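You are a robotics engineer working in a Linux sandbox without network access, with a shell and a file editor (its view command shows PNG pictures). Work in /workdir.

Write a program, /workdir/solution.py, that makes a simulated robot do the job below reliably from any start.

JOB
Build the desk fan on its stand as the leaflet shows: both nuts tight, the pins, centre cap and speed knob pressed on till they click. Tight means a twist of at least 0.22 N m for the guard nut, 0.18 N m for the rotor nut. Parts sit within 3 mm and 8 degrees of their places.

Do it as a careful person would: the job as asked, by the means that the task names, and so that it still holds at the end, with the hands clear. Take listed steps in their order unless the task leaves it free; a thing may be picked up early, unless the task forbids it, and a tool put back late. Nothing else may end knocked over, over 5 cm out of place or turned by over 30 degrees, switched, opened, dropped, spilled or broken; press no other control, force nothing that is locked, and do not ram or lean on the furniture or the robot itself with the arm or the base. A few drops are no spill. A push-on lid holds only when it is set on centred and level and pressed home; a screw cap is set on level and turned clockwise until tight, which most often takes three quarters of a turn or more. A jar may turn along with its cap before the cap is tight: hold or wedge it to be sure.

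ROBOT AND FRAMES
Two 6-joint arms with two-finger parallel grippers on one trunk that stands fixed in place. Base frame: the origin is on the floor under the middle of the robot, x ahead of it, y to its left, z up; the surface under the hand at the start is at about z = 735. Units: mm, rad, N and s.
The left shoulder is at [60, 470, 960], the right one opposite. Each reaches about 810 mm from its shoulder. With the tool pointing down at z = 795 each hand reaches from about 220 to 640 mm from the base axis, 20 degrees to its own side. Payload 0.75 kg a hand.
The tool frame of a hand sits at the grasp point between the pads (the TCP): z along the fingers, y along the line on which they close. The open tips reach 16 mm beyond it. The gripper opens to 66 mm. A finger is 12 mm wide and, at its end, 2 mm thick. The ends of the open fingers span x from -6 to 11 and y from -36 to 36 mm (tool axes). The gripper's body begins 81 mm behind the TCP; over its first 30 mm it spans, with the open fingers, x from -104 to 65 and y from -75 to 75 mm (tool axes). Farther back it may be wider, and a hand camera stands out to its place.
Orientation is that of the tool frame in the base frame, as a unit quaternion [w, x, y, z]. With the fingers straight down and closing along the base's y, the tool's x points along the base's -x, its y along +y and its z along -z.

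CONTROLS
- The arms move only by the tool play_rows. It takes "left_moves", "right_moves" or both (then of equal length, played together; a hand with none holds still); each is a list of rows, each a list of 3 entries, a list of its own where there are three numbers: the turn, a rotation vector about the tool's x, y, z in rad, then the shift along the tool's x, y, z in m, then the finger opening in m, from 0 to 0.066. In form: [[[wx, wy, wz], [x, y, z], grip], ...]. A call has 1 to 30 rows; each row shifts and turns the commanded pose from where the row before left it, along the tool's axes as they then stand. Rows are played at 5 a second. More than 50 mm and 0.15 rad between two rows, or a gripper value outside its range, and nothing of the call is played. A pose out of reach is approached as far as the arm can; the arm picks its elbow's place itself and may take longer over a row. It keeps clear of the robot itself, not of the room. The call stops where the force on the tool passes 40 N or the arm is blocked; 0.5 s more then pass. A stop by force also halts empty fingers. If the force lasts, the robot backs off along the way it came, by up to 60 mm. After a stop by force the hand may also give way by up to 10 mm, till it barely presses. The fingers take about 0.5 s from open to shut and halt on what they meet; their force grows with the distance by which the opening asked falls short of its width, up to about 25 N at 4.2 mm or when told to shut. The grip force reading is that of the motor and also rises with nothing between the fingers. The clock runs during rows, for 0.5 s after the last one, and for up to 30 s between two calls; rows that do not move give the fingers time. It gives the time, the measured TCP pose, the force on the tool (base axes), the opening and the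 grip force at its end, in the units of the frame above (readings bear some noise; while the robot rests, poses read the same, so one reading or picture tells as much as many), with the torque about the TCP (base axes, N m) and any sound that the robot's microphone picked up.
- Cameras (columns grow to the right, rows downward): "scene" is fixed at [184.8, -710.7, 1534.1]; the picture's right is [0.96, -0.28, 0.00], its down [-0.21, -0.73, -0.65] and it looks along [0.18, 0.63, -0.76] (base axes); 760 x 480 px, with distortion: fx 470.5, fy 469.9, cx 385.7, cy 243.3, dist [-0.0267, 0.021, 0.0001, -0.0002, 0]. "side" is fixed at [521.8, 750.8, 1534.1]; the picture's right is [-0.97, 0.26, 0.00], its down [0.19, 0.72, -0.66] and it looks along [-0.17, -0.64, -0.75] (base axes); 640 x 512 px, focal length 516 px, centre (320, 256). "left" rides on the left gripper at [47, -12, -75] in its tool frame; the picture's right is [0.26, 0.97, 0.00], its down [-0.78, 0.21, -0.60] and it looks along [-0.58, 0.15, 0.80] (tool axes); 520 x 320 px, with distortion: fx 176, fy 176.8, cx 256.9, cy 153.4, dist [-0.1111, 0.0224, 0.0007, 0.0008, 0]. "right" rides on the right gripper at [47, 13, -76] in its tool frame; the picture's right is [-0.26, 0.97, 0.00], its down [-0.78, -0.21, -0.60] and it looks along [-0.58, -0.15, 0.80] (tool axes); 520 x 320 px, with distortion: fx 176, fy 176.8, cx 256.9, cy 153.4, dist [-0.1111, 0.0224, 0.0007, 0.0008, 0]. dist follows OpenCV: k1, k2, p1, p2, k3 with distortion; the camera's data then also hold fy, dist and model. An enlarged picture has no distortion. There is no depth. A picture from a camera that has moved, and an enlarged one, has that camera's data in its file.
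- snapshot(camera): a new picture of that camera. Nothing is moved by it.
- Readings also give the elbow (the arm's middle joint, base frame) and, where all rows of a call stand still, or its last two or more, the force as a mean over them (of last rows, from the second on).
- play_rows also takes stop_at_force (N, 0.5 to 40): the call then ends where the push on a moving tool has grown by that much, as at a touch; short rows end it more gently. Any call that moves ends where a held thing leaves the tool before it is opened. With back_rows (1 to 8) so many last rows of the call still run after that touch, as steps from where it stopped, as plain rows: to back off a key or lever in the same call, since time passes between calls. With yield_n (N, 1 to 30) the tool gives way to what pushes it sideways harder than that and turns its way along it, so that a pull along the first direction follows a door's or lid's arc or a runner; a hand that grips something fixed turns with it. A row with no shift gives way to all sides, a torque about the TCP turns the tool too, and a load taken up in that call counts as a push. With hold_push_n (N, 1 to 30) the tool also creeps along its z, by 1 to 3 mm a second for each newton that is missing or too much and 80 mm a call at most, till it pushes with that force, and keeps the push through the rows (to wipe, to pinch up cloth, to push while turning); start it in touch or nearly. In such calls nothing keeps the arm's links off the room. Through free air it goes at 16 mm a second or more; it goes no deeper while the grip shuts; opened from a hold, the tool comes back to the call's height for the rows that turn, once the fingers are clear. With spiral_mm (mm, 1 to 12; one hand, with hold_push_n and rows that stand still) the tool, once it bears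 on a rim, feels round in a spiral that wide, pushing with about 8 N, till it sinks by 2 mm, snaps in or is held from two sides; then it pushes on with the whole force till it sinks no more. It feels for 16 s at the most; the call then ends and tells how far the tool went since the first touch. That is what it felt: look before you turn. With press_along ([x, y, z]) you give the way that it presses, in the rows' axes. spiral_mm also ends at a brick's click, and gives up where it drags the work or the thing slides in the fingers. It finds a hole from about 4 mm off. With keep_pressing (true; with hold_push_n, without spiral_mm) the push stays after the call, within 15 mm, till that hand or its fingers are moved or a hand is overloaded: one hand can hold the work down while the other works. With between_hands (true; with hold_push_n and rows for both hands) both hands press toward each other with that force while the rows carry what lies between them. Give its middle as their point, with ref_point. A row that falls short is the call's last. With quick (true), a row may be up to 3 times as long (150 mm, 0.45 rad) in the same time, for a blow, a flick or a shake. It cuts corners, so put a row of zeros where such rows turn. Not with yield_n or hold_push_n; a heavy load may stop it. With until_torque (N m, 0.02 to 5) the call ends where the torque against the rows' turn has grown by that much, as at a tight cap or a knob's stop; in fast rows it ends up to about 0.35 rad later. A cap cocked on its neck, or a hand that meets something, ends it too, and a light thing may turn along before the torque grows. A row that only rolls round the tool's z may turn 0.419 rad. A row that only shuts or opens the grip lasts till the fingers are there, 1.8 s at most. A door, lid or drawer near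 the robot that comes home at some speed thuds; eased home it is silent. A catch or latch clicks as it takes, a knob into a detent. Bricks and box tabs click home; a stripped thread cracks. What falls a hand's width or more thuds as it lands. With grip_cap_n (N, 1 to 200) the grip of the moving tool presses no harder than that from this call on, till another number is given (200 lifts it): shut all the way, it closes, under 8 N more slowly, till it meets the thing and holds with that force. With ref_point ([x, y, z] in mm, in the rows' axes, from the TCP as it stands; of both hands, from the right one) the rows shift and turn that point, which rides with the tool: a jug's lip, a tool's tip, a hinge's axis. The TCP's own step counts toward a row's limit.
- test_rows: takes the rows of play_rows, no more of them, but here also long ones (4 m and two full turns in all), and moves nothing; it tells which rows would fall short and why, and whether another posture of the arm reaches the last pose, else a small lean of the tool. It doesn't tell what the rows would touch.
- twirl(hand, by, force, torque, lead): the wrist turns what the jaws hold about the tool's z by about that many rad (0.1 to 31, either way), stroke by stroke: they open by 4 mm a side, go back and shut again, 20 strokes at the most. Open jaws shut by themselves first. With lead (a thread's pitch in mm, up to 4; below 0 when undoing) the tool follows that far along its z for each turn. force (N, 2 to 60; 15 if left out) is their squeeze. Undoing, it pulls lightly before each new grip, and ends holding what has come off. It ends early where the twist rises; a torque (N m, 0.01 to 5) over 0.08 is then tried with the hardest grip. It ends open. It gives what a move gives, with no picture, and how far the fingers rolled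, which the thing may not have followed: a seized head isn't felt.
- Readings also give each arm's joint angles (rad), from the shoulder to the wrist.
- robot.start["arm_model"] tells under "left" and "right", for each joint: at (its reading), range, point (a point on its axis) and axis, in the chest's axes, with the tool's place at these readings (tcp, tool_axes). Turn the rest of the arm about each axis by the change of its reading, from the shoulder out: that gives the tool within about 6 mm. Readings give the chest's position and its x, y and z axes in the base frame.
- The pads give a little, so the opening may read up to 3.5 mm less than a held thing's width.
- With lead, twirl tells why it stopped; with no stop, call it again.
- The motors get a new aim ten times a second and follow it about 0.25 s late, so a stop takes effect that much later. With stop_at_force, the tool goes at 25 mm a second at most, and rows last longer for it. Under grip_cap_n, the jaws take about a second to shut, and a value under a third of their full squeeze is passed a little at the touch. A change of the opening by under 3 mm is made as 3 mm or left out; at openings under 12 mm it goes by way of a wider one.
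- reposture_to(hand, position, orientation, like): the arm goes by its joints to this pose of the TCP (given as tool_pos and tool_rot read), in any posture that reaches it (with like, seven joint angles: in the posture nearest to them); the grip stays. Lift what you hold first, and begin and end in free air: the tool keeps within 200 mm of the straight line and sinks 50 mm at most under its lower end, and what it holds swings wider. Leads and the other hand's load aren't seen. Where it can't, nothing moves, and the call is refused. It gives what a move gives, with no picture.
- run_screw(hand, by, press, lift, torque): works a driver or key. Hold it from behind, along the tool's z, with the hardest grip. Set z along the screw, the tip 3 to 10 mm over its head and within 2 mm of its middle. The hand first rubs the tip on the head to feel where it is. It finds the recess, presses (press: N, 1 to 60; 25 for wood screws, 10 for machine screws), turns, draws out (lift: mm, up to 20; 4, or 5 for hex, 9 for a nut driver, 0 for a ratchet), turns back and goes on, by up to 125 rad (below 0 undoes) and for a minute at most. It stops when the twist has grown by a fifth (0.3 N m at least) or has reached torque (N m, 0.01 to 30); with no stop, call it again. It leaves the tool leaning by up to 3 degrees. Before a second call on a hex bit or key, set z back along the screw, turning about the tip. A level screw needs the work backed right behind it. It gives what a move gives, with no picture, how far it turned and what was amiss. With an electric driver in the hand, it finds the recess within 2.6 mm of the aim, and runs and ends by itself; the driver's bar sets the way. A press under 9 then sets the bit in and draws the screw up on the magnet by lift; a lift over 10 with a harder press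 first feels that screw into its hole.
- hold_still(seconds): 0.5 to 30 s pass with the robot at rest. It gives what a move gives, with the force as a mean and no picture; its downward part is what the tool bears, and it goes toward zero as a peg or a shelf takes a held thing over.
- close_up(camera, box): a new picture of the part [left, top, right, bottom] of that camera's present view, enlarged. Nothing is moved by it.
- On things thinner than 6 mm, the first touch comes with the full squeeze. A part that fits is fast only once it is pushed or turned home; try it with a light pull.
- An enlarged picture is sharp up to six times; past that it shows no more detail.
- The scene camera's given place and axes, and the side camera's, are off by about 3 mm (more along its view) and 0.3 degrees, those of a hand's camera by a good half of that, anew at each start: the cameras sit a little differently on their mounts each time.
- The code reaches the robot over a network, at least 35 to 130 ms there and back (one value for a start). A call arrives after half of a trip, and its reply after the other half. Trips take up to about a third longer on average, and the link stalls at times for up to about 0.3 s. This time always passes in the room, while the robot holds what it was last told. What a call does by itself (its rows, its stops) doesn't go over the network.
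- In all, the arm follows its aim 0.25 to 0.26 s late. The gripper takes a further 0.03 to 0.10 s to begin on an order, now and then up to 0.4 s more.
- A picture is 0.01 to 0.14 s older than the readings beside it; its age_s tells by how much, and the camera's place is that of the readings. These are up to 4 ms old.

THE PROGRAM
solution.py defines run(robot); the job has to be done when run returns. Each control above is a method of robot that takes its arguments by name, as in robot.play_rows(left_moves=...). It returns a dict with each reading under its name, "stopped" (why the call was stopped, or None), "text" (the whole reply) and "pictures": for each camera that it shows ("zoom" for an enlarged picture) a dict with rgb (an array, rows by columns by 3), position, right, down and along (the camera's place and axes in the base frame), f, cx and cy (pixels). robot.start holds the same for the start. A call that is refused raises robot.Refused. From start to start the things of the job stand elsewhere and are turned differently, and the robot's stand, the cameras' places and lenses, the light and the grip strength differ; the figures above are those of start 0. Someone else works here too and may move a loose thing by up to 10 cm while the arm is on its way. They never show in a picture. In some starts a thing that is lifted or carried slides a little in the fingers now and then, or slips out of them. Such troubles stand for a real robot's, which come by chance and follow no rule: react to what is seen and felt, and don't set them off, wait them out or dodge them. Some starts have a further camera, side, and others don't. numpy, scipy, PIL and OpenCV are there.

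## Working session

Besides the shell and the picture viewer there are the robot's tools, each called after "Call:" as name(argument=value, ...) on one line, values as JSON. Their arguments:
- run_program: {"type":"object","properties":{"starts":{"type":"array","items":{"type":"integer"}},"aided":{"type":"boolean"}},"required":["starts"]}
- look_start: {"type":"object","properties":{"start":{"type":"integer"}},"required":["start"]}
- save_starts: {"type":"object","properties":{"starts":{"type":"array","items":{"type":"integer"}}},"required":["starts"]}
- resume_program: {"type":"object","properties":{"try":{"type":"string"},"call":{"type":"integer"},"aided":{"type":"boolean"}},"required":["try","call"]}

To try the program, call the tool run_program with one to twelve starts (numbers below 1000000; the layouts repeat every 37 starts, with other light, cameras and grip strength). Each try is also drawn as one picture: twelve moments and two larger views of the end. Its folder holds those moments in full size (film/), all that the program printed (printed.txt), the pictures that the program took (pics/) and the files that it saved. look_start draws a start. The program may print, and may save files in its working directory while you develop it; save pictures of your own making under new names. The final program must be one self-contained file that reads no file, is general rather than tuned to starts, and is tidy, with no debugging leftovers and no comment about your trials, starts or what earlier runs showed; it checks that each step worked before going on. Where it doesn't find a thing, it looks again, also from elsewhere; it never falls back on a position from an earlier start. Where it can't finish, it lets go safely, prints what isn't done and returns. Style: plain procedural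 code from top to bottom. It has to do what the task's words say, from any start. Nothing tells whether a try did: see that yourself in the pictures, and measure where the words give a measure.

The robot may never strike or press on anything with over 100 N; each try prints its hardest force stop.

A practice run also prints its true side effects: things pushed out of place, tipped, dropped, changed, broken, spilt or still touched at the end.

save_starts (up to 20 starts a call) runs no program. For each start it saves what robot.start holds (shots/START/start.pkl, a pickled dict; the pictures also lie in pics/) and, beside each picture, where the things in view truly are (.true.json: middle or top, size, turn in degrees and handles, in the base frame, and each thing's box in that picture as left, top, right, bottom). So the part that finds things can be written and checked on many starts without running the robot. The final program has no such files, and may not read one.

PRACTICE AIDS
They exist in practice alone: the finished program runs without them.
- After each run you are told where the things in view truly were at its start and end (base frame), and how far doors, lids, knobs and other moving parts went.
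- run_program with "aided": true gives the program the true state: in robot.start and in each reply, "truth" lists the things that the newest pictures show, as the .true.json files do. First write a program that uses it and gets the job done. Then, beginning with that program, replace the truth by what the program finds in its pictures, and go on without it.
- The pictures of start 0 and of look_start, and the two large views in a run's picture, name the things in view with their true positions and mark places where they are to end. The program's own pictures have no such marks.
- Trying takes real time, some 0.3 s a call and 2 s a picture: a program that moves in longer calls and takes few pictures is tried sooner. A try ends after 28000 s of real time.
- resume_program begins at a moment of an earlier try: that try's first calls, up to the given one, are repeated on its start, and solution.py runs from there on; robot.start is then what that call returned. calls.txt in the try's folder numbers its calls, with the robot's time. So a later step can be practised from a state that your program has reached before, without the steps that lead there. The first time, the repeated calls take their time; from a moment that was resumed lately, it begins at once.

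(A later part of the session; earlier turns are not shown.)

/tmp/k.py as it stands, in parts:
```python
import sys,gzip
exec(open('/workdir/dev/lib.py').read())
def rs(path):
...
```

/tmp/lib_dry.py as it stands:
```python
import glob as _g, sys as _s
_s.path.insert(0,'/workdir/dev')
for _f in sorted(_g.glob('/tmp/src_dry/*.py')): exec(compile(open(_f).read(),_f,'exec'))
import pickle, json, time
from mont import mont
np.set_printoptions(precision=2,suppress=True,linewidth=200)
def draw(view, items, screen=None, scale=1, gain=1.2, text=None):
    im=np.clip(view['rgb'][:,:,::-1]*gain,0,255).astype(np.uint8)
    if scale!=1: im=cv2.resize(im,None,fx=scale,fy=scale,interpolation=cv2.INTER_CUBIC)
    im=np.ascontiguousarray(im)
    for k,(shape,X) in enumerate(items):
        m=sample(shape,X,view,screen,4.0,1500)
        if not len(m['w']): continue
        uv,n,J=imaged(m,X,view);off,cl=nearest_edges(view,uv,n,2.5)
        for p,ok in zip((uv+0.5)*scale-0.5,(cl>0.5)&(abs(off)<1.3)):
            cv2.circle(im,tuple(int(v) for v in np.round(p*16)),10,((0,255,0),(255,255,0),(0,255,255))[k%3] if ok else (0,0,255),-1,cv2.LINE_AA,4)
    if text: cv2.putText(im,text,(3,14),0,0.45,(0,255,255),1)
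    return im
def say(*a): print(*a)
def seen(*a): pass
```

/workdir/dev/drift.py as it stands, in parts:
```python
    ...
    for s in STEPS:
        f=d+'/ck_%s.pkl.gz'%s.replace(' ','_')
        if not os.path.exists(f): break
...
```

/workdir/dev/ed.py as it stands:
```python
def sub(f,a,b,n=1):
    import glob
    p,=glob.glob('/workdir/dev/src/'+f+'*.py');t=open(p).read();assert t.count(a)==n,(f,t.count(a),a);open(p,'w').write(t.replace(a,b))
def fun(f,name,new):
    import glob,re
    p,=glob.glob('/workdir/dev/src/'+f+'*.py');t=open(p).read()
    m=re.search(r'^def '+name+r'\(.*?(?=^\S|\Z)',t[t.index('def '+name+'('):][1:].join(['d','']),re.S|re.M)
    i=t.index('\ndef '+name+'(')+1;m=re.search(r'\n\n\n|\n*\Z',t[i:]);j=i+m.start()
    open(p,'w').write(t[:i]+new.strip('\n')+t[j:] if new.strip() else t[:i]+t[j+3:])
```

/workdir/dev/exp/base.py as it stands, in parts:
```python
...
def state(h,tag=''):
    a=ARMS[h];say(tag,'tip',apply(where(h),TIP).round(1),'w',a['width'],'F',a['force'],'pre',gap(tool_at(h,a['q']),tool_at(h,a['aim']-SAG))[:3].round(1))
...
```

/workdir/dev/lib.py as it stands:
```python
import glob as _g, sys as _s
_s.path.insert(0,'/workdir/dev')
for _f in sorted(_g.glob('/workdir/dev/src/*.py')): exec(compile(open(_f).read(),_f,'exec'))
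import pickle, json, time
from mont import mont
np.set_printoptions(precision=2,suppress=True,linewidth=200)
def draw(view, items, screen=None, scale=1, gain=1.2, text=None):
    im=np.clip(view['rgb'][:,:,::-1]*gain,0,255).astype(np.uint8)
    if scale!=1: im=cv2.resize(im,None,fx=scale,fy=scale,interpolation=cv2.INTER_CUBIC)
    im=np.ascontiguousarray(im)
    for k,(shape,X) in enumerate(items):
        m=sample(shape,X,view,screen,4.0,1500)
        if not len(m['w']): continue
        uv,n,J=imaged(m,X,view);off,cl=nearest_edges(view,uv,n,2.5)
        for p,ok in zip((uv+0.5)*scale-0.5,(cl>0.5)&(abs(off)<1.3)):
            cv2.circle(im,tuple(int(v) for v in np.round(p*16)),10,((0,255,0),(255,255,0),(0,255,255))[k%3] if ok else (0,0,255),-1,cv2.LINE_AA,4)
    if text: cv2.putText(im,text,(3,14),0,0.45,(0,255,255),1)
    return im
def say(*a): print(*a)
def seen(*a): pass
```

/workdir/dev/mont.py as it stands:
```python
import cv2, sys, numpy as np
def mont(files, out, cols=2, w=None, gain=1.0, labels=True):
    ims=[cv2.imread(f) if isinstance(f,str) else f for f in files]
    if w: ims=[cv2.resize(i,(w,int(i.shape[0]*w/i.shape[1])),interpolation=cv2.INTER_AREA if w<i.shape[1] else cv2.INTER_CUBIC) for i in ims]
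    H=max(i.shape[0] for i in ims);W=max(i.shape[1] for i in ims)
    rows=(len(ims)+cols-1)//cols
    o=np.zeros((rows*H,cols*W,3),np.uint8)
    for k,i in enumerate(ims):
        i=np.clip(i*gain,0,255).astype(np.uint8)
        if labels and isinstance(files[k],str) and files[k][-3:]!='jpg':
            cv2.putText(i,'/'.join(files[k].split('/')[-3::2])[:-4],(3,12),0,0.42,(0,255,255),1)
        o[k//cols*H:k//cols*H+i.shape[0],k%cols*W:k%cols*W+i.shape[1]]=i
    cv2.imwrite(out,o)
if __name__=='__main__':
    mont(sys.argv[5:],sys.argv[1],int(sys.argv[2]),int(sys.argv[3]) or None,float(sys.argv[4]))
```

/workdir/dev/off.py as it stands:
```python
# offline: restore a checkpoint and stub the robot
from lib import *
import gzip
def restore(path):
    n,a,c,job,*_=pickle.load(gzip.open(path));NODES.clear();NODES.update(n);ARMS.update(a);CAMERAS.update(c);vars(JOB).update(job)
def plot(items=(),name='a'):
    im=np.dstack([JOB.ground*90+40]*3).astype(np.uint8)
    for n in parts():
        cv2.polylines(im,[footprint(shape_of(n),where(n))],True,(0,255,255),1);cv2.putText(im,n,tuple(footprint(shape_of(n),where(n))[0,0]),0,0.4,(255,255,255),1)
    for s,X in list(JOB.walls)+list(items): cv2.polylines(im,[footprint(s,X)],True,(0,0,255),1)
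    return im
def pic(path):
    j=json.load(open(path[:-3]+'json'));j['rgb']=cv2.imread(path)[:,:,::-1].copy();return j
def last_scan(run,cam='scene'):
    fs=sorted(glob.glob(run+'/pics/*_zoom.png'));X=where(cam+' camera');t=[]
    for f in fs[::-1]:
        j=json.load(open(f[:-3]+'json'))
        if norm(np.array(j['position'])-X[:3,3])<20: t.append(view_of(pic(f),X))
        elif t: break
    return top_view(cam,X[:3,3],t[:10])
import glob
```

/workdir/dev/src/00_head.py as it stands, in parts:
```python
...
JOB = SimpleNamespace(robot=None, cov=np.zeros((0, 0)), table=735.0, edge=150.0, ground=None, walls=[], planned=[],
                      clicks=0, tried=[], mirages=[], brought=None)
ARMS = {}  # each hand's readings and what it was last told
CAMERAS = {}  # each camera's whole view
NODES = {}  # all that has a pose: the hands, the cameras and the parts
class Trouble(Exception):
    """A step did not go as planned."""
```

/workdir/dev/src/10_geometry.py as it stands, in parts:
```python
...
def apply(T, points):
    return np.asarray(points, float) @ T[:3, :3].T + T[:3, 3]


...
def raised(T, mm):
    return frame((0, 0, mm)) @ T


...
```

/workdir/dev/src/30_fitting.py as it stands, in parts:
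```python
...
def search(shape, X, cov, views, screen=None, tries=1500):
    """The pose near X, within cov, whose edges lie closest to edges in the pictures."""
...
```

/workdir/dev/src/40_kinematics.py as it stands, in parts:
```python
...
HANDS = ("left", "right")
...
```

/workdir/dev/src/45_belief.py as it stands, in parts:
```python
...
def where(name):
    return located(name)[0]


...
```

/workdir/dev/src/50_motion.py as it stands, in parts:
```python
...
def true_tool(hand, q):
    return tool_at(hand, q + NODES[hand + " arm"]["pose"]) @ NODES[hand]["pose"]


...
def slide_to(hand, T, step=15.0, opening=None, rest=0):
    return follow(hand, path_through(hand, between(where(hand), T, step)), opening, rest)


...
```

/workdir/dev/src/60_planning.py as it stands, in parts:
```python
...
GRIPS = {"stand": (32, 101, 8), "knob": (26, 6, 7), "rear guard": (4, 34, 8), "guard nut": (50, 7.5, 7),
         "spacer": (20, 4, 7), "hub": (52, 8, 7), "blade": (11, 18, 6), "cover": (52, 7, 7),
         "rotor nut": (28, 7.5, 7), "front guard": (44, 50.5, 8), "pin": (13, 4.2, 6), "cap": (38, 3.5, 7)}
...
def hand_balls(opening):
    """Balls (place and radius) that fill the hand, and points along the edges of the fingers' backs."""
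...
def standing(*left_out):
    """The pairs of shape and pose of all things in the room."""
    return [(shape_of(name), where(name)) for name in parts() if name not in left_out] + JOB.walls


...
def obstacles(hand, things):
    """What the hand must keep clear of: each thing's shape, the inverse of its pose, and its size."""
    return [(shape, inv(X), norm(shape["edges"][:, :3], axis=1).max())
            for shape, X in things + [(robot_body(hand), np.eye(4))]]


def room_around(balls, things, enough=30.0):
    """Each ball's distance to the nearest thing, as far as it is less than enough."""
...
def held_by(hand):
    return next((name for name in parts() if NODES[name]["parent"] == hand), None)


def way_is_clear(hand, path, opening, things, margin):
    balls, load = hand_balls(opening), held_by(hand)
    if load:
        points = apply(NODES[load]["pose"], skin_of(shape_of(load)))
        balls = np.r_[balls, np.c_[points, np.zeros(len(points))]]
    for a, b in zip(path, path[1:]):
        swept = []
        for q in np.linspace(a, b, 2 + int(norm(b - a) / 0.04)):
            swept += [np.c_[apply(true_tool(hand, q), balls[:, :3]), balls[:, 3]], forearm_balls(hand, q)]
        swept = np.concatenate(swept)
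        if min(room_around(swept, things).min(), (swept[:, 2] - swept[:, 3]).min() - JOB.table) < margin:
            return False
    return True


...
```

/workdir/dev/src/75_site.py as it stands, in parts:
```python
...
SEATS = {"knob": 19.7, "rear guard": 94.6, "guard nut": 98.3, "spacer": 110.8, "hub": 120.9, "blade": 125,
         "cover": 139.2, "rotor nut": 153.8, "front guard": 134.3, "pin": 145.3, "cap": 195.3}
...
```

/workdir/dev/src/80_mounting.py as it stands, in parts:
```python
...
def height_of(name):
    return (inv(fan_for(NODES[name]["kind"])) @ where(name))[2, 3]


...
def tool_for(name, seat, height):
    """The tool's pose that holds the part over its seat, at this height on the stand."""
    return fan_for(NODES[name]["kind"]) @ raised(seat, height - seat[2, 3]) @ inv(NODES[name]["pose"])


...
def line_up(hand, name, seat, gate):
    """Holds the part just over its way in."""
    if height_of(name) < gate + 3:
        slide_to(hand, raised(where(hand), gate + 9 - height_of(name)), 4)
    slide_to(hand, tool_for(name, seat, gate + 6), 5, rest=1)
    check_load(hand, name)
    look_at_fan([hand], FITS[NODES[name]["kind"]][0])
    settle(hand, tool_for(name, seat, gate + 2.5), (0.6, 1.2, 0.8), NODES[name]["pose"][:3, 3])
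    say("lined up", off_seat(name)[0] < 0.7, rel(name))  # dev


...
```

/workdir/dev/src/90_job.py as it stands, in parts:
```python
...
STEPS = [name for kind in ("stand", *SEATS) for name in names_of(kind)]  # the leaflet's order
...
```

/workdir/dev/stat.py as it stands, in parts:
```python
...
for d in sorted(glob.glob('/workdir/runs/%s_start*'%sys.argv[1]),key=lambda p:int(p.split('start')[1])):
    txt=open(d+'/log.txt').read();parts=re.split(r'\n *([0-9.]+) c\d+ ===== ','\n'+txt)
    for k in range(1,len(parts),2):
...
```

```bash
cd /workdir && export OMP_NUM_THREADS=1 && python - <<'EOF'
import sys;sys.path.insert(0,'/workdir/dev')
from ed import *
sub('60','''def way_is_clear(hand, path, opening, things, margin):
    balls, load = hand_balls(opening), held_by(hand)
''','''def body_has_room(hand, T):
    balls = hand_balls(ARMS[hand]["width"])
    body = np.c_[apply(T, balls[:, :3]), balls[:, 3]][balls[:, 2] < -60]
    return room_around(body, obstacles(hand, standing(held_by(hand)))).min() > 0


def way_is_clear(hand, path, opening, things, margin):
    """Whether the hand and its load keep so far from everything, with nothing passing between the fingers."""
    balls, load = np.r_[hand_balls(opening), hand_balls(0)], held_by(hand)
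''')
sub('80','''        slide_to(hand, raised(where(hand), gate + 9 - height_of(name)), 4)
''','''        slide_to(hand, raised(where(hand), gate + 9 - height_of(name)), 4)
    if not body_has_room(hand, tool_for(name, seat, seat[2, 3] + 4)):
        raise Trouble(f"the {name} has turned too far in the fingers")
''')
EOF
python /tmp/k.py | sed -n '/^right/,+4p'; cat dev/dry2.py | head -60; cat dev/src/85_nuts.py
```

```text
right 1.1942720786724168 40.0 66.0
[array([  64., -245.,  994.]), array([547., -17., 833.]), array([547., -17., 813.]), array([547., -17., 793.])]
66 26.302897983851597
40 20.80471596122886
0 16.642288191349166
# kinematic dry run on synthetic layouts: python dry2.py "range(0,40)"
import sys,os,glob as _g;sys.path.insert(0,'/workdir/dev')
exec(open('/workdir/dev/lib.py').read());exec(open('/workdir/dev/off.py').read().replace('from lib import *',''))
import warnings,time,traceback,copy;warnings.simplefilter('ignore')
LOG=[];W={}
def say(*a): LOG.append(' '.join(str(x) for x in a))
def checkpoint(*a): pass
def state(*a): pass
def rel(*a): return ''
def lead(hand,path,opening=None,rest=0):
    a=ARMS[hand];a['q']=path[-1];a['aim']=path[-1];a['opening']=a['opening'] if opening is None else opening
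    if opening: a['width']=opening
    return {'stopped':None,'text':''}
follow=lead
def bear(*a,**k): pass
def set_fingers(hand,opening,wait=2,**o): ARMS[hand]['opening']=opening;ARMS[hand]['width']=opening or W['w']-1;return {'stopped':None}
_grasp=grasp
def grasp(name,way): W['w']=way['width'];W['n']+=1;_grasp(name,way)
def look(*a,**k): return {'match':1}
def look_at_fan(*a,**k): pass
def take_stock(): pass
def loosen(*a): pass
def pin_down(*a): pass
def enter(hand,name,seat,gate): line_up(hand,name,seat,gate);push_to(hand,tool_for(name,seat,max(gate-5.5,seat[2,3]-2)),2)
def press(hand,point,forces,sink,over=None):
    if forces[-1]>20: JOB.clicks+=1
def feel_round(hand): pass
def check_seat(*a): pass
def screw_on(name):
    hand=hold_on_thread(name);T=where(hand);push_to(hand,raised(T,SEATS[name]-height_of(name)));release(hand,name)
def release(hand,name):
    kind=NODES[name]['kind'];base=FITS[kind][0];X=fan_for(kind)@nearest_seat(name)
    let_go(hand,name,base);NODES[name]['pose']=inv(where(base))@X
def put_down(hand,name,X):
    travel(hand, raised(X @ inv(NODES[name]["pose"]), 18));slide_to(hand,X @ inv(NODES[name]["pose"]));let_go(hand,name,None);NODES[name]['pose']=X;rest_on_table(name)
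def layouts():
    if os.path.exists('/tmp/layouts.pkl'): return pickle.load(open('/tmp/layouts.pkl','rb'))
    out={}
    for d in sorted(_g.glob('/workdir/runs/03[13]_start*')+_g.glob('/workdir/runs/04[35]_start*')):
        s=int(d.split('start')[1]);p=d+'/ck_survey.pkl.gz'
        if os.path.exists(p) and s!=44:
            restore(p);y0=CORNER[1]+np.argmax(JOB.ground.mean(0)>0.15)
            if len(parts())==19: out[s]=(p,np.array([JOB.edge,y0,0]),{n:where(n) for n in parts()})
    pickle.dump(out,open('/tmp/layouts.pkl','wb'));return out
L=layouts()
def prepare(seed):
    rng=np.random.default_rng(seed);keys=list(L);s=keys[seed%len(keys)];p,ref,P=L[s]
    restore(p);JOB.robot=SimpleNamespace(Refused=ZeroDivisionError);JOB.tried=[];JOB.cov*=1e-6;JOB.clicks=0;JOB.planned=[]
    if seed<len(keys): return s
    for _ in range(50):
        free=JOB.ground.copy();cv2.fillConvexPoly(free,footprint(SHAPES['rack'],P['rack']),0);ok=True
        for n in ['stand','rear guard','front guard']+[n for n in STEPS if n not in('stand','rear guard','front guard')]:
            for _ in range(300):
                _,r2,P2=L[keys[rng.integers(len(keys))]];X=moved(P2[n],ref-r2+np.r_[rng.normal(0,18,2),0])
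                X=nudged(X,np.r_[0,0,0,0,0,rng.normal(0,0.25) if n=='stand' else rng.uniform(0,7)])
                m=np.zeros_like(free);fp=footprint(shape_of(n),X);cv2.fillConvexPoly(m,fp,1);cv2.polylines(m,[fp],True,1,12)
                reach=min(norm((X[:3,3]-SHOULDER[h])[:2]) for h in HANDS)
                if m.any() and not (m&(1-free)).any() and X[0,3]<690 and reach<(690 if n=='stand' else 650): break
            else: ok=False;break
            free&=1-m;NODES[n]['pose']=NODES[n]['rest']=X
# ---------------------------------------------------------------- the nuts

STROKE = 2.85  # the wrist rolls from so far on one side to so far on the other
STEADYING = {"guard nut": 11, "rotor nut": 7}  # N; the harder the press on a nut, the sooner the fingers slip round it


def rolled(hand):
    return -SIDE[hand] * ARMS[hand]["q"][5]


def roll(hand, by, step, **options):
    """Rolls the wrist, clockwise seen from the hand. Gives whether it was stopped."""
    arm, n = ARMS[hand], int(np.ceil(abs(by) / step + 1e-6))
    for k in range(0, n, 30):
        rows = [[[0, 0, by / n], [0, 0, 0], arm["opening"] / 1000]] * min(30, n - k)
        reply = JOB.robot.play_rows(**{hand + "_moves": rows}, **options)
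        take_readings(reply)
        arm["aim"] = arm["q"] if reply["stopped"] else arm["aim"] - np.eye(6)[5] * SIDE[hand] * by / n * len(rows)
        if reply["stopped"]:
            return True
    return False


def leave_on_thread(hand, name):
    on_shaft = upright(z=max(height_of(name), SEATS[name]))
    bear(hand, 0)
    let_go(hand, name, "stand", 12 * (ARMS[hand]["width"] > 5))  # fingers that have lost it stay shut beside it
    put_node(name, "stand", on_shaft, spread((0.3, 0.3, 2), 0.5))


def regrip(hand, name):
    """Lets go, rolls back above the nut, looks how high it stands and takes it anew."""
    width, height, clearance = GRIPS[name]
    leave_on_thread(hand, name)
    ARMS[hand]["opening"] = width + 2 * clearance
    roll(hand, -STROKE - rolled(hand), 0.41)
    rebase(hand)
    if "rear guard" not in look_at_fan([hand, *fixed_cameras()], name) and name == "guard nut":
        raise Trouble("the rear guard has come off its square")
    say("NUT", rel(name), rel("stand", None))  # dev
    T = where("stand") @ tips_at((0, 0, height_of(name) + height), 0, 0) @ frame((2.5, 0, 0))
    T = T @ upright(yaw=yaw_of(inv(T) @ where(hand)))
    slide_to(hand, raised(T, shape_of(name)["edges"][:, 2].max() - height + 4), 8)
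    slide_to(hand, T, 5)
    for _ in range(2):
        if settle(hand, T, (1.2, 1.5, 1.2)):
            break
    set_fingers(hand, 0, 3)
    say("regrip", gap(where(hand), T)[:3], ARMS[hand]["width"])  # dev
    hang(name, hand)
    if ARMS[hand]["width"] < width - 8:
        raise Trouble(f"the fingers did not close on the {name}")


def tighten(hand, name, force, margin):
    """Turns the nut on in small steps, and presses on it so that the stand does not turn along. The twist counts only
    while the fingertips are clear of what is under the nut."""
    bear(hand, force, (0, 0, TIP[2]))
    twists = [0]
    for _ in range(22):
        roll(hand, 0.03, 0.015)
        twists.append(-ARMS[hand]["twist"])
        say("twist", round(twists[-1], 2), round(apply(inv(where("stand")) @ where(hand), TIP)[2] - SEATS[name], 1))  # dev
        if apply(inv(where("stand")) @ where(hand), TIP)[2] < SEATS[name] + 2.5:
            break
        if min(twists[-2:]) > TIGHT[name] + margin:
            return True
    return False


def turn_guard_back(name, gate):
    """Takes the guard by its rim, turns it to its nearest seat without lifting it against the nut, and lowers it."""
    way = easiest_grip(name, is_leaning)
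    hand, seat = way["hand"], nearest_seat(name)
    grasp(name, way)
    poses = between(where(name), where("stand") @ raised(seat, gate + 1.5 - seat[2, 3]), 4)
    lead(hand, path_through(hand, [X @ inv(NODES[name]["pose"]) for X in poses]), rest=1)
    check_load(hand, name)
    look_at_fan([hand])
    settle(hand, tool_for(name, seat, gate + 1.5), (0.6, 1.2, 0.8), NODES[name]["pose"][:3, 3])
    push_to(hand, tool_for(name, seat, SEATS[name] - 2), 2)
    say("turned back", rel(name))  # dev
    release(hand, name)


def check_rear_guard():
    """Till its nut is down, the rear guard can jump off its square and lie turned on top of it."""
    name = "rear guard"
    for _ in range(3):
        if name in look_at_fan(fixed_cameras()) and is_home(name):
            return
        view = zoom("scene", corners_of(name), 25)
        poses = [where("stand") @ upright(z=SEATS[name] + 2, yaw=yaw * DEG) for yaw in range(0, 90, 5)]
        fits = [fit(shape_of(name), X, spread(2, 2.5), [view], screen_for(name, view)) for X in poses]
        best = max(fits, key=lambda found: found["match"])
        if best["match"] < 0.7:
            raise Trouble(f"the {name} is not on the stand")
        put_node(name, "stand", inv(where("stand")) @ best["pose"], spread(2, 1))
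        say("GUARD", rel(name), np.array([f["match"] for f in fits]))  # dev
        if not is_home(name):
            turn_guard_back(name, FITS[name][1])
    raise Trouble(f"the {name} does not go back on its square")


def hold_on_thread(name):
    """Gets the nut onto its thread and into a hand that points along it. Gives that hand."""
    if name not in mounted():
        hand, seat = bring(name)
        enter(hand, name, seat, FITS[name][1])
        if not is_leaning(NODES[name]["pose"]):
            return hand
        leave_on_thread(hand, name)
        look_at_fan([hand, *fixed_cameras()], name)
    way = easiest_grip(name, lambda grips: np.where(is_leaning(grips), np.inf, 0))
    grasp(name, way)
    return way["hand"]


def screw_on(name):
    hand, force, margin = hold_on_thread(name), STEADYING[name], 0.12
    for _ in range(24):
        high, stand = height_of(name) - SEATS[name], where("stand")
        if high > 2.2:
            push_to(hand, raised(where(hand), -2.5))
            roll(hand, STROKE - rolled(hand), 0.35, until_torque=0.2)
        else:
            bear(hand, 3, (0, 0, TIP[2]))
            if roll(hand, max(STROKE - 0.7 - rolled(hand), 0), 0.1, until_torque=0.1) and high < 1.5:
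                if tighten(hand, name, force, margin):
                    release(hand, name)
                    return check_seat(hand, name)
                margin = max(margin - 0.02, 0.06)
        say("stroke", round(high, 1), round(rolled(hand), 2), ARMS[hand]["width"])  # dev
        regrip(hand, name)
        if wrap(yaw_of(where("stand")) - yaw_of(stand)) < -6 * DEG:
            force = min(force + 3, 20)
    raise Trouble(f"the {name} does not get tight")
```

```bash
cd /workdir && ls runs/054_start239/*.gz runs/050_start25/*.gz | wc -l; cat > /tmp/r.py <<'EOF'
import sys,gzip,re,os,glob as gg
exec(open('/workdir/dev/lib.py').read())
def rs(path):
    n,a,c,job,_,_=pickle.load(gzip.open(path));NODES.clear();NODES.update(n);ARMS.update(a);CAMERAS.update(c);vars(JOB).update(job)
out=[]
for d in sorted(gg.glob('/workdir/runs/04[79]_*')+gg.glob('/workdir/runs/05[047]_*')):
    try: data={x['n']:x for x in pickle.load(open(d+'/state.pkl','rb'))[0]}
    except Exception as e: continue
    last={};step=None;ok=False
    for l in open(d+'/log.txt'):
        m=re.search(r'===== (.*)',l)
        if m:
            step=m.group(1).strip();ok=False
            if step in STEPS and step!='stand':
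                p=d+'/ck_%s.pkl.gz'%step.replace(' ','_')
                if os.path.exists(p): rs(p);ok=True
        m=re.search(r'see (\d+) (left|right) (.*?) m\d',l)
        if m and m.group(3)==step: last=data.get(int(m.group(1)))
        if 'lined up' in l and ok and last and last['parent'] in HANDS:
            z=float(re.search(r'rel \[(.*?)\]',l).group(1).split()[2]);kind=NODES[step]['kind'];h=last['cam']
            T=raised(true_tool(h,last['q']),-(z+3.5-SEATS[kind]-4))
            b=hand_balls(GRIPS[kind][0]);b=b[b[:,2]<-60]
            r=room_around(np.c_[apply(T,b[:,:3]),b[:,3]],obstacles(h,standing(step)))
            out.append((r.min(),d[-12:],step,b[r.argmin()]))
out.sort(key=lambda o:o[0]);print(len(out))
for o in out[:25]: print('%.1f'%o[0],*o[1:])
EOF
OMP_NUM_THREADS=1 python /tmp/r.py
```

```text
38
938
2.8 /057_start48 knob [ -0.5  27.  -65.   10. ]
4.1 /057_start48 knob [ 16.  60. -97.  17.]
5.0 /047_start13 knob [ 16. -60. -97.  17.]
8.8 /057_start48 knob [ 16.  60. -97.  17.]
9.8 /050_start23 pin 4 [   0.    0. -135.   42.]
15.5 /057_start48 knob [   0.    0. -135.   42.]
16.8 /047_start17 spacer [ 50.  12. -84.  16.]
16.9 054_start239 spacer [ 50.  12. -84.  16.]
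17.2 /047_start17 spacer [ 50.  12. -84.  16.]
17.4 /050_start27 pin 3 [ 16. -60. -97.  17.]
18.2 049_start203 knob [ 50. -12. -84.  16.]
18.3 047_start116 pin 3 [-16. -30. -97.  17.]
18.5 049_start201 pin 3 [ 16. -60. -97.  17.]
18.6 /057_start45 knob [ 50. -12. -84.  16.]
18.7 057_start447 guard nut [ 50. -12. -84.  16.]
19.4 /050_start23 knob [ 50. -12. -84.  16.]
19.5 /050_start25 pin 2 [-16.  60. -97.  17.]
19.9 s/047_start8 pin 2 [ 16.  60. -97.  17.]
20.4 /050_start31 pin 3 [ 16.  60. -97.  17.]
20.5 /054_start66 pin 3 [ 16. -60. -97.  17.]
20.5 /050_start21 guard nut [ 50. -12. -84.  16.]
20.6 /057_start46 guard nut [ 50. -12. -84.  16.]
20.8 054_start239 spacer [ 50.  12. -84.  16.]
21.0 /050_start29 pin 3 [-16.  60. -97.  17.]
21.6 /054_start71 knob [ 16. -60. -97.  17.]
```

```bash
cd /workdir && export OMP_NUM_THREADS=1 && python - <<'EOF'
import sys;sys.path.insert(0,'/workdir/dev')
from ed import *
sub('60','standing(held_by(hand)))).min() > 0','standing(held_by(hand)))).min() > 3')
EOF
(timeout 400 python dev/dry2.py "[3]" & timeout 400 python dev/dry2.py "[7]"; wait) 2>&1 | tail -5
python dev/final.py && rm -rf dev/src_060 && cp -r dev/src dev/src_060 && cp solution.py dev/solution_060.py
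```

```text
3 s16 e195  [292. -40.] 120  aside 5 grips 8 22s FAIL guard nut: argument of type 'NoneType' is not iterable [] []
7 s54 e197  [294.   0.] 15  aside 4 grips 8 24s FAIL guard nut: argument of type 'NoneType' is not iterable [] []
unused ['run']
2508 lines
```

```bash
cd /workdir && export OMP_NUM_THREADS=1 && sed -i 's/^def look_at_fan(\*a,\*\*k): pass/def look_at_fan(*a,**k): return ["rear guard"]/' dev/dry2.py && (timeout 500 python dev/dry2.py "[3,11]" & timeout 500 python dev/dry2.py "[7,20]"; wait) 2>&1 | tail -5; cmp solution.py dev/solution_060.py && echo same
```

```text
7 s54 e197  [294.   0.] 15  aside 4 grips 26 93s ok [] []
3 s16 e195  [292. -40.] 120  aside 5 grips 25 97s ok [] []
20 s3 e243  [400.  60.] -90  aside 3 grips 25 58s ok [] []
11 s80 e247  [364.  80.] 180  aside 6 grips 28 62s ok [] []
same
```

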